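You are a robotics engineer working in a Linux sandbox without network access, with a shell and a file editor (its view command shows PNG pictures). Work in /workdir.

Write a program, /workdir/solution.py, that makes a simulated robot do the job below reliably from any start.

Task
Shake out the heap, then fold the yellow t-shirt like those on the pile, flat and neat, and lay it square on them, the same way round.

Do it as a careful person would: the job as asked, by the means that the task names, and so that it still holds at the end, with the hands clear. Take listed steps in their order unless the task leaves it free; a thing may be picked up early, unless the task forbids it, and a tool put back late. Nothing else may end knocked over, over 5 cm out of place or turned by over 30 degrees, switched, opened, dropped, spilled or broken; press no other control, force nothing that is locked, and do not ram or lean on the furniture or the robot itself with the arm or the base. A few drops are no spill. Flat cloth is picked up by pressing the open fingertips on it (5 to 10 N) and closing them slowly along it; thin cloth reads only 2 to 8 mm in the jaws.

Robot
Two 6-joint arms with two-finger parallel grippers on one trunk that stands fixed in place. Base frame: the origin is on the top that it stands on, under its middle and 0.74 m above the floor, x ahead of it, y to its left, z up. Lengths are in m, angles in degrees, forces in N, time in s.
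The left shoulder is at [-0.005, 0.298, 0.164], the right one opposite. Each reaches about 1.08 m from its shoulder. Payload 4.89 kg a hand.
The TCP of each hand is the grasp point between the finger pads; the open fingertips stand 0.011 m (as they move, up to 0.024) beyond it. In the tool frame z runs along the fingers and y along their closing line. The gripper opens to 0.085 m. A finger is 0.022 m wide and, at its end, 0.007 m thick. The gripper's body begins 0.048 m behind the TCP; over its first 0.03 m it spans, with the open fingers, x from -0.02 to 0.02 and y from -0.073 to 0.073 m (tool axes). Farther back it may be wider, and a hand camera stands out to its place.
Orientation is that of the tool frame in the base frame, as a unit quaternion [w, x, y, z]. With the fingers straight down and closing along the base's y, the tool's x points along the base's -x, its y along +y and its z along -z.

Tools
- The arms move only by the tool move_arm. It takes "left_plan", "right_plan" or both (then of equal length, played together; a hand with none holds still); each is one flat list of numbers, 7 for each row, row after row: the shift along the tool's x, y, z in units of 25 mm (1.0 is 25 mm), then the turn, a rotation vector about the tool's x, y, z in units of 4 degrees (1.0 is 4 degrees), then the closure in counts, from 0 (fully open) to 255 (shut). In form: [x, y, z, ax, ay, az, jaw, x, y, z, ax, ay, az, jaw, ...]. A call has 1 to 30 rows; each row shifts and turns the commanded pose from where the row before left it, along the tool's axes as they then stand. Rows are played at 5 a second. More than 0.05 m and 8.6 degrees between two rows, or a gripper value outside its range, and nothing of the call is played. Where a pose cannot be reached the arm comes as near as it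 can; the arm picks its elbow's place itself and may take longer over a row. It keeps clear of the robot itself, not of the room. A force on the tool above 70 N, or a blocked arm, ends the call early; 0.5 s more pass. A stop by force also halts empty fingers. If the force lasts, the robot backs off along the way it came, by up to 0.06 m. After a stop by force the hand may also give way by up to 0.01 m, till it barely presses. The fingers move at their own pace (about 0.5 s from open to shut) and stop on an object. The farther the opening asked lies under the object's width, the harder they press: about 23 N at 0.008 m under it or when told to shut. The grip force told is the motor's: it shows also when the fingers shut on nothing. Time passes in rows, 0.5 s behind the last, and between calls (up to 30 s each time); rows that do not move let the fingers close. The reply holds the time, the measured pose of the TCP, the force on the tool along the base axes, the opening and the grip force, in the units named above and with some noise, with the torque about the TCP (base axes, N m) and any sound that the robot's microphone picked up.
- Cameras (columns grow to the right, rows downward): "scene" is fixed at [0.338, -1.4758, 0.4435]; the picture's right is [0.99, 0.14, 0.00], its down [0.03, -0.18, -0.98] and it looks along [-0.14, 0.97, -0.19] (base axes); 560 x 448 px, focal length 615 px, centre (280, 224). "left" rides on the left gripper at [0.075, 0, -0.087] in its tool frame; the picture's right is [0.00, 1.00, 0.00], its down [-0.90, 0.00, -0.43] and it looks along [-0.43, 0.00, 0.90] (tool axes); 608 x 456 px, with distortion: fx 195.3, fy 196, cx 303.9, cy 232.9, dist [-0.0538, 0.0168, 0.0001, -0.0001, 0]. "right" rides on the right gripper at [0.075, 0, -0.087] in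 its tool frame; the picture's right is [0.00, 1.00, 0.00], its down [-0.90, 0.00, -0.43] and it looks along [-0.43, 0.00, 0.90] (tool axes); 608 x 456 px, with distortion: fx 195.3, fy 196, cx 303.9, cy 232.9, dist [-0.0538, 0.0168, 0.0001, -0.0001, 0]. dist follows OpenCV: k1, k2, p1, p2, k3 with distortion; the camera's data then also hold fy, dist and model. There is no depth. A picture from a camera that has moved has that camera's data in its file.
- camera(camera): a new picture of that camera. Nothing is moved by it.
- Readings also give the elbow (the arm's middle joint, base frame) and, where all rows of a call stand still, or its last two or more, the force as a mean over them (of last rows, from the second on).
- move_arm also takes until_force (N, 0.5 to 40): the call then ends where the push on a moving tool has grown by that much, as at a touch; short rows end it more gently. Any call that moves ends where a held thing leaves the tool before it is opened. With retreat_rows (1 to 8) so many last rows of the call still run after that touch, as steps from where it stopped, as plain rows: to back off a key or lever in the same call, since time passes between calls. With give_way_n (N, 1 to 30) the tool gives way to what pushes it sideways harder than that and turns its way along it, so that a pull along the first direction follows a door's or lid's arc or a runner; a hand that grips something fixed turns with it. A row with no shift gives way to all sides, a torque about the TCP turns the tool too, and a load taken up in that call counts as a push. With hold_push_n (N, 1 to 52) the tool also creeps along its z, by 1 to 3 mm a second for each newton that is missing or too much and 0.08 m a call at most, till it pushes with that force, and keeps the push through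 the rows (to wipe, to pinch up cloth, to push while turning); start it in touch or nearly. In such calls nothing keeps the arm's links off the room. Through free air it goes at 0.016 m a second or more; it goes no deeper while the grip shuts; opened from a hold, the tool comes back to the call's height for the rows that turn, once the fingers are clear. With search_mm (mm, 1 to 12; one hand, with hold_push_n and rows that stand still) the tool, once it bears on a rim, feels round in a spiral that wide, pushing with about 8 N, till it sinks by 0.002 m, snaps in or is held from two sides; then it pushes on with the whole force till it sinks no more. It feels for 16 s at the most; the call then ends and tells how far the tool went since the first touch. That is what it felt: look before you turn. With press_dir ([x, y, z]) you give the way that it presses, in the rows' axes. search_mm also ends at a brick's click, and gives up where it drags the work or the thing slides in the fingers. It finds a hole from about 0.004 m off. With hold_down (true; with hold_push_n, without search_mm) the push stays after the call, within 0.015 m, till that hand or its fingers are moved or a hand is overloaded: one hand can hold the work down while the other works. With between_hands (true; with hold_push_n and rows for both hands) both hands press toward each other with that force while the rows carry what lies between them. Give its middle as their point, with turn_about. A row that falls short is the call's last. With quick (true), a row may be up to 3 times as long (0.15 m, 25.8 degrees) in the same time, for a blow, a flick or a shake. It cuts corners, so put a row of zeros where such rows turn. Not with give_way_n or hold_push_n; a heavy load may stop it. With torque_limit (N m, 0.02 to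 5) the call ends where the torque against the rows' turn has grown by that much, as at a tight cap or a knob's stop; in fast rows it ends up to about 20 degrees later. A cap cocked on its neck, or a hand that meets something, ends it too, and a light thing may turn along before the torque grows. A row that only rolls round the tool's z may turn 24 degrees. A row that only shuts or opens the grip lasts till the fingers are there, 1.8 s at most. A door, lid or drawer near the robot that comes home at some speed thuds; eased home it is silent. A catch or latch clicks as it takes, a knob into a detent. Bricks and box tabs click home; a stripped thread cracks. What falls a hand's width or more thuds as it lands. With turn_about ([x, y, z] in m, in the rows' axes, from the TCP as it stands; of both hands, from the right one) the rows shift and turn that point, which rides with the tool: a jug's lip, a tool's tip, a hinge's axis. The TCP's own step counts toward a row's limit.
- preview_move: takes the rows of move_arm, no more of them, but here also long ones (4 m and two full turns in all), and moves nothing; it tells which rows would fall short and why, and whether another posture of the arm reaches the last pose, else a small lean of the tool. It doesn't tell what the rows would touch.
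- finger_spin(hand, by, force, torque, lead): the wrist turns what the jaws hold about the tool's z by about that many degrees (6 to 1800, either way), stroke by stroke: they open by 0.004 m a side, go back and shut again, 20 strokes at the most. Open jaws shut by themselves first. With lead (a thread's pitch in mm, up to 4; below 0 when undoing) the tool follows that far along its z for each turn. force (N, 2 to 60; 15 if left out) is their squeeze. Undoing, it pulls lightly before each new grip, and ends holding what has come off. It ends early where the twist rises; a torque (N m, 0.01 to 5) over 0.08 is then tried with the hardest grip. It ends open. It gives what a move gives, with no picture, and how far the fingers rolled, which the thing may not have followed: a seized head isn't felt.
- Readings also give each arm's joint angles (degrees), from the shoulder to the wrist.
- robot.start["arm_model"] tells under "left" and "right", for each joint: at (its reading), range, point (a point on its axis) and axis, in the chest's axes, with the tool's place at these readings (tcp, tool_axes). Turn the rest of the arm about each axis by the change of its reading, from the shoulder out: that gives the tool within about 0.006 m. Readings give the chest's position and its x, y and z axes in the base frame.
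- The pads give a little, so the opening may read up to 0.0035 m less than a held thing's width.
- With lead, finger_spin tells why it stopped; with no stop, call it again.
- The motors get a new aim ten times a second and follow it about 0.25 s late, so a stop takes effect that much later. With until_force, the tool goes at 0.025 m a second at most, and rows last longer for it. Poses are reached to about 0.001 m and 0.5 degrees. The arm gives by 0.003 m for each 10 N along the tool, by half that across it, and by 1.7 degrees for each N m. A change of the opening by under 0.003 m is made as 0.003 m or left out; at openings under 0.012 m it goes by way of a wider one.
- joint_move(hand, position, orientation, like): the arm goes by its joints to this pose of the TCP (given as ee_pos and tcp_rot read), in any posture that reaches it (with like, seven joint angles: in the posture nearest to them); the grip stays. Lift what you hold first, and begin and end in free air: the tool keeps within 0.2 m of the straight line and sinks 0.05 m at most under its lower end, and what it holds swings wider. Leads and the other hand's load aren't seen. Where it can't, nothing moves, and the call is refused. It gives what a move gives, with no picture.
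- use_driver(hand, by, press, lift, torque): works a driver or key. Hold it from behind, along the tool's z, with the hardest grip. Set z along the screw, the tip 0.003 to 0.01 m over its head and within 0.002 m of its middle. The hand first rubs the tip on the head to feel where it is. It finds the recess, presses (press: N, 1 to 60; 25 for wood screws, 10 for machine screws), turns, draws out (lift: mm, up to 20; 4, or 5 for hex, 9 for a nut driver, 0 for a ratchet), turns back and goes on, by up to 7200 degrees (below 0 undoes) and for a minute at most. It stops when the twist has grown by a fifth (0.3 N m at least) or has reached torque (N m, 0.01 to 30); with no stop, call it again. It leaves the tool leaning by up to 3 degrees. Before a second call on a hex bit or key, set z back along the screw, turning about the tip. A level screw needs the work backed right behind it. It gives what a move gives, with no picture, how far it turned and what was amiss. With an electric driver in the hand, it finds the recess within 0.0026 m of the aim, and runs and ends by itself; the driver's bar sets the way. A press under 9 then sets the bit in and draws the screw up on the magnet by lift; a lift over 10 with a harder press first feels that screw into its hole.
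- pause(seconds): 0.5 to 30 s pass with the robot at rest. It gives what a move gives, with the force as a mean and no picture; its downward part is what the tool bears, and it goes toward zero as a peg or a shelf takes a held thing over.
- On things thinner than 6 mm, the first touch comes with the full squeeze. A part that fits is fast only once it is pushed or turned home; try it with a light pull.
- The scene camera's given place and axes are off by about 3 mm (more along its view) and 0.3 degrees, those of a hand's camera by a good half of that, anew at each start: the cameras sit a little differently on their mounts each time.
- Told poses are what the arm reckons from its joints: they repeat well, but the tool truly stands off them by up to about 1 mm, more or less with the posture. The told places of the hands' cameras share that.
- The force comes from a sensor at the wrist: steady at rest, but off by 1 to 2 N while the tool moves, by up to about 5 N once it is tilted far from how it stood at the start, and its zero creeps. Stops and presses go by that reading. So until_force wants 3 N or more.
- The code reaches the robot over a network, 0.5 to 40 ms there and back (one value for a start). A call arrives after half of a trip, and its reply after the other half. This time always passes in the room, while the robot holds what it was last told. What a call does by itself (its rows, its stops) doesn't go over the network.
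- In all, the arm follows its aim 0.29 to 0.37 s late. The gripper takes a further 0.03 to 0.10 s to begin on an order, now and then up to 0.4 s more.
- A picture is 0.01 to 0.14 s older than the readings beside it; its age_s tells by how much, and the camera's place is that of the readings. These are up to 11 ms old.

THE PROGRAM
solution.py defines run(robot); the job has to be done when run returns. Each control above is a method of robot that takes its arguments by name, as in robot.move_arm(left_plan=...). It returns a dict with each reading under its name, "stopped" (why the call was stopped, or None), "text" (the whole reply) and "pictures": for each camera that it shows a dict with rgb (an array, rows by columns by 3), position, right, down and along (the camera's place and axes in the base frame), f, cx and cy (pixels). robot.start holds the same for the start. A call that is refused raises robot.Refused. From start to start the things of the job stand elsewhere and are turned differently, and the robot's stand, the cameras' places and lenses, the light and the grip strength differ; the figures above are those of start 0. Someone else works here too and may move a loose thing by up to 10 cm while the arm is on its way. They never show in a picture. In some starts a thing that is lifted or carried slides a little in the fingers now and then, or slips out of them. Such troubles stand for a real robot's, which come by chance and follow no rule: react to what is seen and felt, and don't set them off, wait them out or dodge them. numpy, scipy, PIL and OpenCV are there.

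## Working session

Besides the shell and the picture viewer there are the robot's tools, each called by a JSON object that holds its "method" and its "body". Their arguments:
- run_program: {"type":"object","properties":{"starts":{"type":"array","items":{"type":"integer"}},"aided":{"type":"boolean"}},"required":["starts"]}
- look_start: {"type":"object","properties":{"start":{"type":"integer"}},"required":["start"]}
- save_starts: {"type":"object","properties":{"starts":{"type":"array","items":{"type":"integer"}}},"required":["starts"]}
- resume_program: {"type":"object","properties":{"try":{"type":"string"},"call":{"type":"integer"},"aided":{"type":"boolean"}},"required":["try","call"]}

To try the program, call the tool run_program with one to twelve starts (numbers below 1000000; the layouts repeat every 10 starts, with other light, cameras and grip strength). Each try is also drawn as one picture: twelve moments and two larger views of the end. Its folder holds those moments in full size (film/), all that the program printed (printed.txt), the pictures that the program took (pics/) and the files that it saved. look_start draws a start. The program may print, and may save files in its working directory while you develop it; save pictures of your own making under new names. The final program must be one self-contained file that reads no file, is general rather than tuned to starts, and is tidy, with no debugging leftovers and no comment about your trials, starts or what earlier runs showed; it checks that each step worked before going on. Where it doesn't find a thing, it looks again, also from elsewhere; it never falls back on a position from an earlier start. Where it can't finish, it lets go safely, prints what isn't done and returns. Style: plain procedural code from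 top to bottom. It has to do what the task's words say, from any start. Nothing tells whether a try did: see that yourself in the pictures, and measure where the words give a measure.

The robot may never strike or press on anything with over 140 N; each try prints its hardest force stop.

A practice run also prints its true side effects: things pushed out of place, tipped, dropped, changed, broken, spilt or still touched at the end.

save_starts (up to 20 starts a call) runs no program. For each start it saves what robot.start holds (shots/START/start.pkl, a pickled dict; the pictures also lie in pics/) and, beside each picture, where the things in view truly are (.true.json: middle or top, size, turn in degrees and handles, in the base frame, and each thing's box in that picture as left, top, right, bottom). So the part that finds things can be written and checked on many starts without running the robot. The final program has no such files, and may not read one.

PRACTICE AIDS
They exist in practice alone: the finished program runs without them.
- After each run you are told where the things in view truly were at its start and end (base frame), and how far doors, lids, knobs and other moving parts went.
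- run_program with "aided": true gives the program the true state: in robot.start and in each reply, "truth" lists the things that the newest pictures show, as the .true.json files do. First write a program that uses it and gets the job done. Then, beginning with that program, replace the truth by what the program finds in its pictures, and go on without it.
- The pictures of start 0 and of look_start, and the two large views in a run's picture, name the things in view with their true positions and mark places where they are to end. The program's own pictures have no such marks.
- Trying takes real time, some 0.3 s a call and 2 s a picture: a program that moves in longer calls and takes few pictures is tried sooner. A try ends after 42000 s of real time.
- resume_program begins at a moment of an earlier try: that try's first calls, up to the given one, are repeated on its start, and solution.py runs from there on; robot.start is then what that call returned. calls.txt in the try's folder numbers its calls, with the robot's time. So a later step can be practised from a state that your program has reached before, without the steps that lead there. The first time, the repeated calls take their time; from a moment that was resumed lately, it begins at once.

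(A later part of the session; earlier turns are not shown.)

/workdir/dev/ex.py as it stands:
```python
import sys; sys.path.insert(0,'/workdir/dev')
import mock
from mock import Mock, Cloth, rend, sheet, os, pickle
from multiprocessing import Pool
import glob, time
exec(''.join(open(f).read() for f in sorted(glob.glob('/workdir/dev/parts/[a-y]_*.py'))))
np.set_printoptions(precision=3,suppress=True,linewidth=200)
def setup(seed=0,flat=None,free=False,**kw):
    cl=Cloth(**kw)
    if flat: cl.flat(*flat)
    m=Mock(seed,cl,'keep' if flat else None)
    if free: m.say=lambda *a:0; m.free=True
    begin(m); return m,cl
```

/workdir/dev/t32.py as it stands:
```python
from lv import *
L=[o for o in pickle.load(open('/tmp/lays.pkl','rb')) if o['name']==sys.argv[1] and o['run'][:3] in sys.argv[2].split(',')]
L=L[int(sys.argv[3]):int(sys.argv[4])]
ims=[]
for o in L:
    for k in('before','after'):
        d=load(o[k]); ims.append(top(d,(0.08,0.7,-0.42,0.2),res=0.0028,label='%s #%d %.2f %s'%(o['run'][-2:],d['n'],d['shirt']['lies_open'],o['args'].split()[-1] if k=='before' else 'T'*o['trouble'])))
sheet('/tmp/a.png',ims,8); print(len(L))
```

View /tmp/a.png

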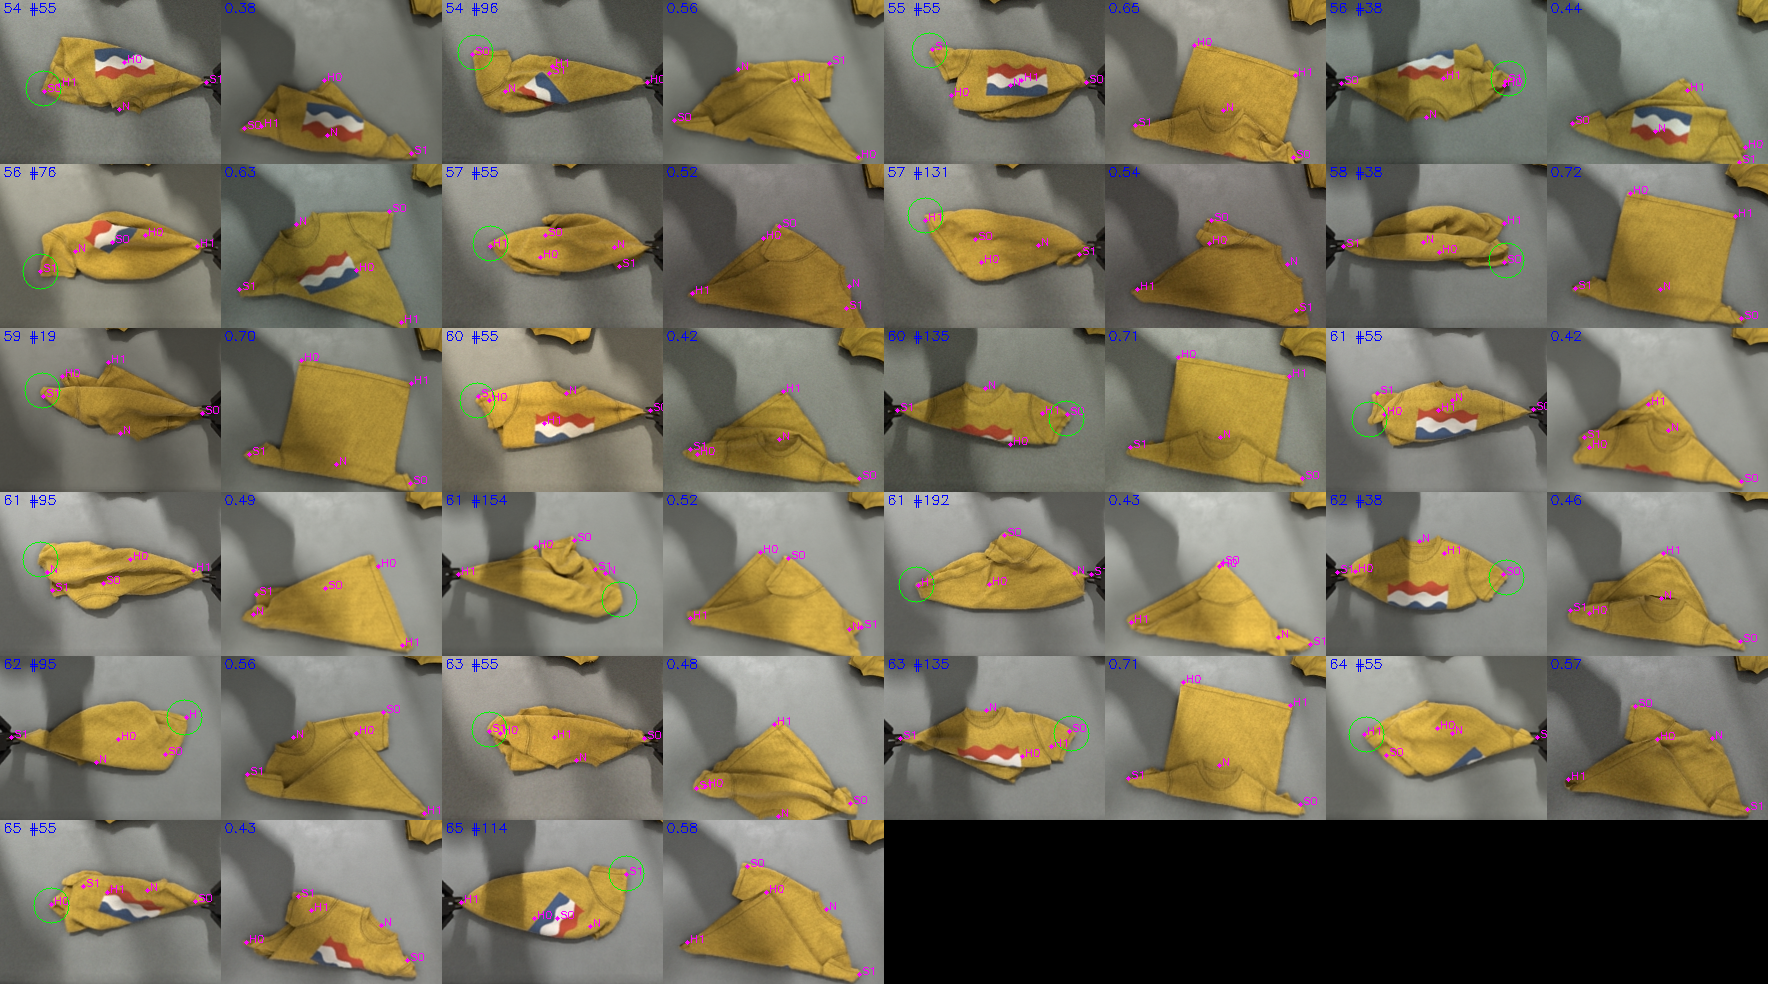

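```bash
cd /workdir/dev; python t32.py lay_by_hem 014 0 20
```

```text
17
```

View /tmp/a.png

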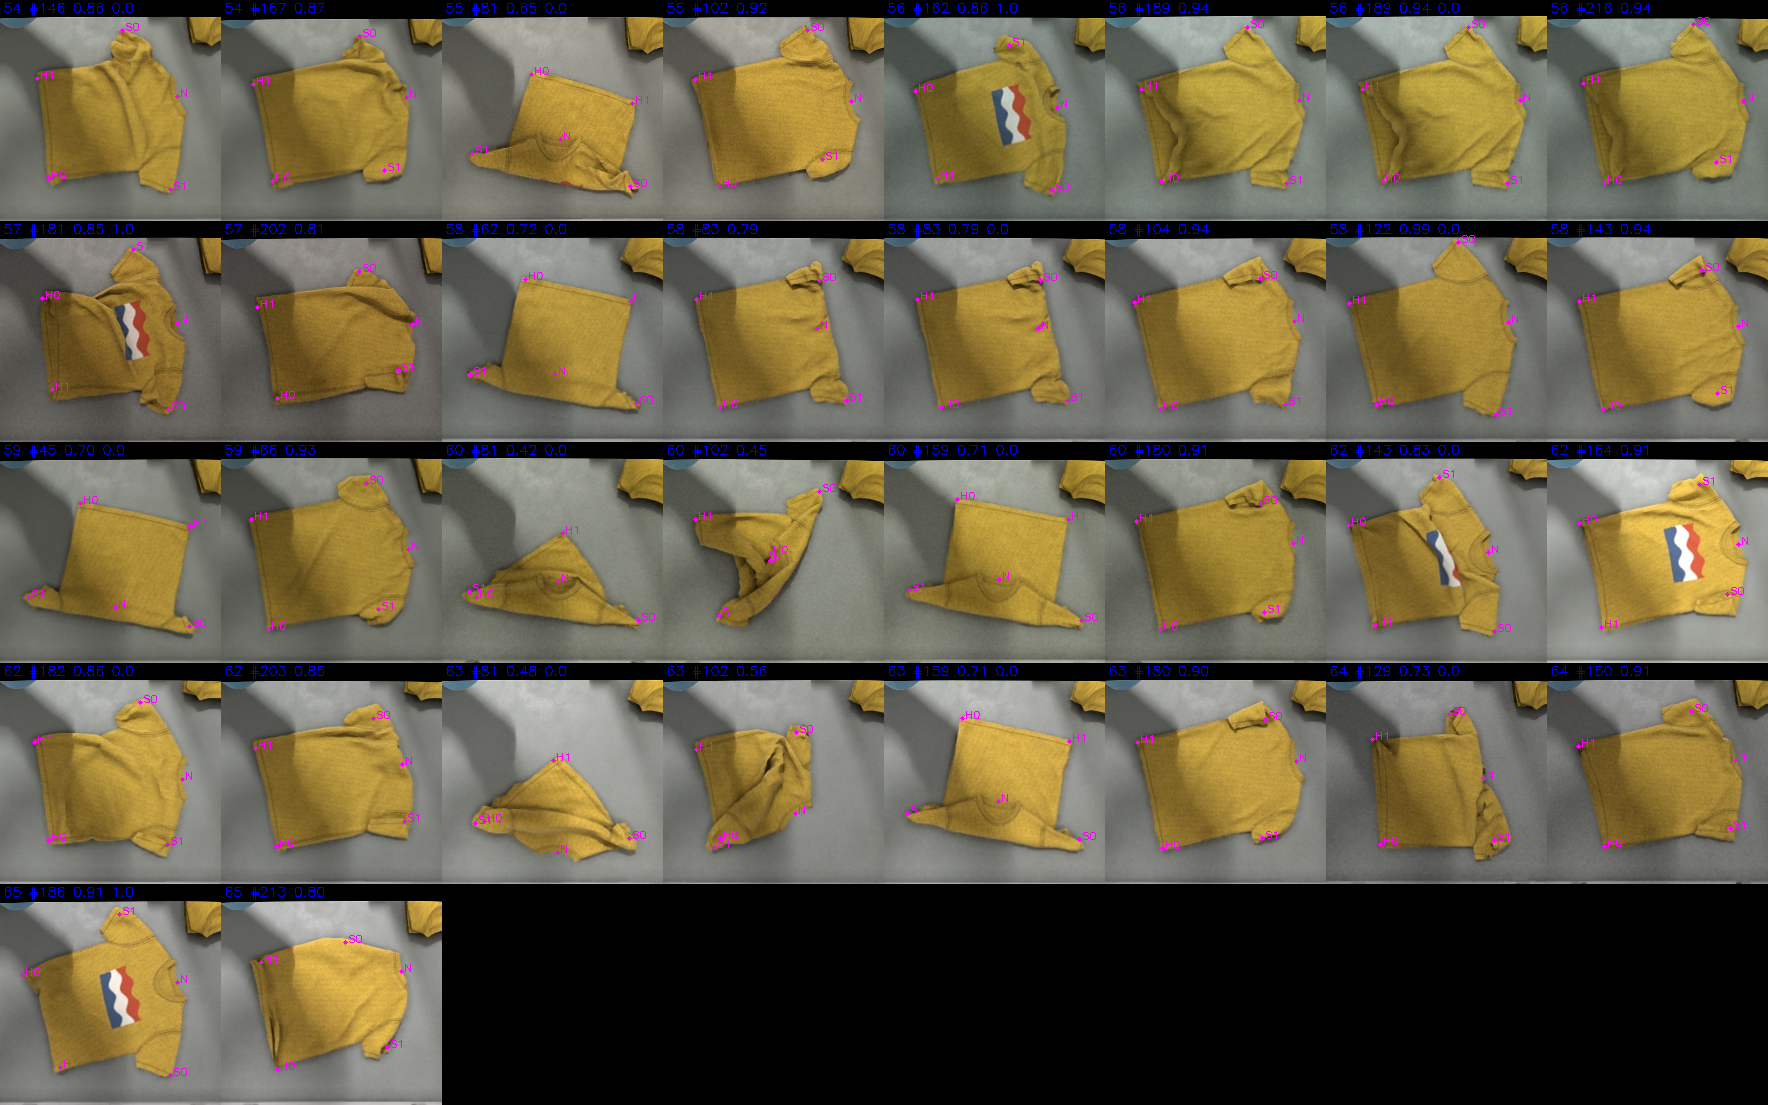

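```bash
cd /workdir/dev; python t33.py | grep "^by_hem"; python t35.py 014_start{54,55,56,57,58,59,60,62,63,64}
```

```text
by_hem 49 #178 0.0 open 0.99 top 0.022 area 0.1500 all  5.2 body  7.0 [ -7  -3 -10  -8] [-9 -9 -9 -3] mid -15 arm [-2 -3] tips -246 246
by_hem 49 #130 0.0 open 0.96 top 0.029 area 0.1468 all  6.1 body  6.0 [ -2  -5 -10  -9] [ -7  -9 -11  -2] mid -13 arm [ 0 -4] tips -242 236
by_hem 48 #213 0.0 open 0.94 top 0.030 area 0.1437 all  5.3 body  3.7 [-5 -2 -8 -9] [5 1 0 2] mid -8 arm [-2 -3] tips -248 222
by_hem 49 #82 0.0 open 0.94 top 0.029 area 0.1424 all  6.6 body  4.4 [10  3 -5 -6] [ 5 -2 -6 -5] mid -2 arm [ 1 -6] tips -233 236
by_hem 58 #143 0.0 open 0.94 top 0.033 area 0.1423 all  9.6 body  5.7 [-3 -7 -5 -2] [-5 -5 -5 -2] mid -13 arm [ 1 -4] tips -208 212
by_hem 59 #66 0.0 open 0.93 top 0.033 area 0.1423 all  7.9 body  5.2 [-1  0  2 -2] [-4 -4 -6 -2] mid -11 arm [-3 -3] tips -219 199
by_hem 42 #222 0.0 open 0.93 top 0.036 area 0.1423 all 10.3 body  5.0 [ -6  -7 -10  -7] [-6 -5 -6 -2] mid -8 arm [-2 -4] tips -211 207
by_hem 52 #300 1.0 open 0.95 top 0.023 area 0.1422 all  3.7 body  3.6 [ 0  0 -1  6] [-4 -3 -5 -2] mid -8 arm [5 0] tips -233 235
by_hem 56 #216 0.0 open 0.94 top 0.033 area 0.1420 all  8.6 body  7.9 [-2 -6 -5 -1] [-6 -6 -7  0] mid -21 arm [3 5] tips -240 197
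by_hem 49 #350 0.0 open 0.93 top 0.028 area 0.1417 all 10.9 body  6.1 [-2 -6 -9 -6] [15 13  3 -3] mid -11 arm [-2 -5] tips -244 197
by_hem 56 #189 1.0 open 0.94 top 0.039 area 0.1417 all  5.9 body  8.7 [-4 -4  0  0] [-4 -4 -1  7] mid -23 arm [5 3] tips -236 230
by_hem 58 #104 0.0 open 0.94 top 0.031 area 0.1414 all 10.7 body  5.5 [-4 -5 -3 -1] [-6 -5 -4  2] mid -13 arm [-2 -2] tips -193 231
by_hem 55 #102 0.0 open 0.92 top 0.037 area 0.1411 all  8.8 body  3.6 [-3 -2  2 -4] [-4 -3 -4  0] mid -5 arm [-1 -2] tips -234 191
by_hem 52 #112 0.0 open 0.94 top 0.033 area 0.1408 all  6.7 body  4.9 [-3  1 -2 -2] [19 10  4  1] mid -9 arm [-2 -2] tips -241 211
by_hem 44 #329 1.0 open 0.93 top 0.030 area 0.1400 all  9.4 body  6.9 [-4 -4 -1  4] [-1 -4 -2  2] mid -18 arm [ 5 -1] tips -196 232
by_hem 42 #126 0.0 open 0.92 top 0.032 area 0.1400 all 10.8 body  3.7 [-4 -3 -9 -6] [ 0 -1 -2  1] mid -6 arm [ 0 -4] tips -219 206
by_hem 43 #332 1.0 open 0.93 top 0.032 area 0.1399 all  8.8 body  5.0 [ 0 -2 -4 -1] [-6 -3  7 24] mid -12 arm [2 0] tips -242 200
by_hem 50 #126 0.0 open 0.92 top 0.037 area 0.1392 all  9.3 body  6.0 [-5 -7 -7 -5] [27 18 14 16] mid -1 arm [-4 -3] tips -252 193
by_hem 51 #112 0.0 open 0.92 top 0.034 area 0.1389 all  9.2 body  2.7 [-3  2 -3  0] [ 3 -1 -3  0] mid -4 arm [-1 -4] tips -217 206
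by_hem 45 #134 0.0 open 0.91 top 0.040 area 0.1387 all 10.7 body  4.0 [ -4 -10 -10  -5] [9 3 1 4] mid -3 arm [-3 -3] tips -203 203
by_hem 49 #302 1.0 open 0.92 top 0.029 area 0.1387 all 10.1 body  6.7 [-1  2  3  9] [-3 -4 -5  2] mid -17 arm [3 0] tips -234 200
by_hem 47 #104 0.0 open 0.91 top 0.036 area 0.1385 all  8.6 body  6.0 [19 11  1 -4] [ 5 -2 -6 -1] mid 5 arm [ 1 -2] tips -230 218
by_hem 50 #304 1.0 open 0.92 top 0.025 area 0.1384 all 11.2 body  5.1 [-1  0  3 10] [-3 -4 -5 -1] mid -11 arm [6 4] tips -233 190
by_hem 63 #180 0.0 open 0.90 top 0.035 area 0.1374 all 13.8 body  5.2 [-4 -7 -7 -1] [-3 -4 -4  5] mid -12 arm [-1  0] tips -186 196
by_hem 42 #174 0.0 open 0.90 top 0.028 area 0.1372 all 11.0 body  7.8 [  1  -6 -10  -6] [33 17  5  1] mid 12 arm [ 0 -1] tips -240 202
by_hem 64 #150 0.0 open 0.91 top 0.028 area 0.1363 all 10.7 body  3.8 [5 7 4 7] [ 5  0 -3 -2] mid -10 arm [ 5 -4] tips -202 209
by_hem 60 #180 0.0 open 0.91 top 0.037 area 0.1360 all 13.1 body  4.3 [-5 -7 -3 -3] [13  8  3  7] mid -4 arm [-2 -3] tips -190 195
by_hem 46 #134 1.0 open 0.90 top 0.029 area 0.1354 all 11.0 body  3.8 [3 5 7 9] [3 1 1 3] mid -4 arm [6 0] tips -234 186
by_hem 50 #378 0.0 open 0.90 top 0.022 area 0.1347 all 12.8 body  4.6 [-5 -1  0  6] [4 1 0 4] mid -10 arm [6 4] tips -211 193
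by_hem 47 #322 0.0 open 0.87 top 0.040 area 0.1333 all 12.5 body  5.3 [ 3  5  9 10] [10  5  2  2] mid -15 arm [7 6] tips -191 210
by_hem 54 #167 0.0 open 0.87 top 0.036 area 0.1320 all 10.9 body  4.8 [ 7 10 12  7] [22 14  7  6] mid -7 arm [2 4] tips -218 196
by_hem 50 #352 1.0 open 0.87 top 0.032 area 0.1315 all 19.2 body  6.4 [-6 -4  7 32] [-1 -4 -7 -5] mid -15 arm [15  5] tips -179 188
by_hem 46 #182 1.0 open 0.86 top 0.038 area 0.1303 all 13.6 body  3.4 [ 4  6 15 26] [7 1 2 5] mid -5 arm [9 1] tips -190 202
by_hem 62 #203 0.0 open 0.85 top 0.041 area 0.1299 all 15.4 body  6.1 [27  8  1  2] [13  3 -3 -2] mid 3 arm [10  2] tips -190 193
by_hem 57 #202 1.0 open 0.81 top 0.040 area 0.1241 all 19.8 body  4.6 [ 8  9 13 24] [11  3  3  6] mid -4 arm [12 12] tips -188 170
by_hem 53 #188 0.0 open 0.86 top 0.026 area 0.1240 all 17.1 body 43.2 [ 8 -1 -1  5] [8 5 3 5] mid -5 arm [-7  3] tips -213 197
by_hem 65 #213 1.0 open 0.80 top 0.033 area 0.1200 all 25.3 body  4.3 [10 19 44 69] [17 11 17 31] mid -2 arm [4 8] tips -158 204
by_hem 58 #83 0.0 open 0.79 top 0.044 area 0.1197 all 24.7 body 25.3 [66 46 27 11] [60 44 31 15] mid 48 arm [1 2] tips -186 218
54 strip lo [-72. -94. -92. -92. -90. -85. -81.] hi [ 91.  99. 102.  98. 104. 107. 106.] w [163. 193. 194. 190. 194. 191. 187.] neck [-7. 14.]
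      packet lo [-78. -73. -80. -82.] hi [118. 119. 118. 119.] w [195. 192. 198. 201.] neck [  5. 469.] fold [243. 237. 241.] end 471
55 strip lo [-99. -95. -91. -87. -87. -85. -80.] hi [90. 95. 96. 95. 99. 98. 91.] w [188. 190. 187. 182. 186. 183. 171.] neck [-1. 10.]
      packet lo [-93. -95. -97. -95.] hi [93. 97. 98. 97.] w [186. 191. 195. 192.] neck [  9. 429.] fold [232. 223. 219.] end 439
56 strip lo [-81. -83. -84. -84. -83. -79. -73.] hi [ 92.  96.  97.  97.  98. 102. 103.] w [172. 180. 181. 181. 182. 181. 176.] neck [6. 1.]
      packet lo [-67. -76. -77. -73.] hi [118. 118. 115. 113.] w [185. 193. 192. 186.] neck [  9. 446.] fold [213. 221. 223.] end 455
57 strip lo [-86. -90. -91. -98. -97. -94. -84.] hi [115. 116. 122. 121. 116. 106.  93.] w [201. 206. 213. 219. 212. 200. 177.] neck [ 4. 10.]
      packet lo [ -97. -107. -107. -105.] hi [118. 112. 115. 111.] w [215. 218. 222. 217.] neck [ -2. 459.] fold [229. 223. 228.] end 460
58 strip lo [-109. -106. -103.  -98.  -93.  -86.  -78.] hi [ 92.  93.  94.  95.  97. 102. 102.] w [201. 199. 197. 193. 190. 188. 180.] neck [-2.  7.]
      packet lo [-82. -84. -86. -87.] hi [106. 110. 111. 111.] w [188. 194. 197. 198.] neck [ 12. 439.] fold [225. 219. 218.] end 448
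59 strip lo [-89. -88. -87. -85. -86. -87. -81.] hi [ 89.  92.  95.  93.  96. 100. 102.] w [178. 181. 181. 179. 182. 187. 183.] neck [9. 6.]
      packet lo [-86. -86. -83. -81.] hi [97. 97. 99. 95.] w [183. 182. 182. 177.] neck [ 24. 438.] fold [231. 224. 220.] end 455
60 strip lo [-91. -91. -91. -90. -89. -86. -80.] hi [89. 91. 91. 90. 91. 95. 94.] w [181. 182. 182. 180. 180. 181. 174.] neck [4. 7.]
      packet lo [-95. -91. -89. -88.] hi [77. 92. 92. 91.] w [172. 182. 181. 179.] neck [  4. 430.] fold [235. 230. 223.] end 441
62 strip lo [-67. -72. -75. -77. -81. -82. -84.] hi [107. 109. 109. 110. 110. 105.  99.] w [173. 181. 184. 187. 191. 187. 182.] neck [16. 18.]
      packet lo [-82. -81. -82. -83.] hi [109.  99. 100.  99.] w [191. 179. 182. 182.] neck [ 10. 463.] fold [240. 237. 238.] end 467
63 strip lo [-98. -95. -93. -90. -87. -81. -73.] hi [ 91.  93.  94.  92.  95. 100. 102.] w [189. 188. 186. 182. 182. 181. 176.] neck [-0.  7.]
      packet lo [-74. -76. -82. -84.] hi [112. 110. 113. 112.] w [186. 187. 195. 196.] neck [ 20. 445.] fold [225. 225. 227.] end 454
64 strip lo [-71. -74. -75. -76. -75. -77. -76.] hi [114. 111. 109. 105. 104.  98.  90.] w [185. 185. 184. 181. 179. 176. 166.] neck [11.  5.]
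      packet lo [-81. -83. -89. -91.] hi [97. 96. 95. 95.] w [179. 179. 184. 186.] neck [-10. 448.] fold [236. 236. 233.] end 450
```

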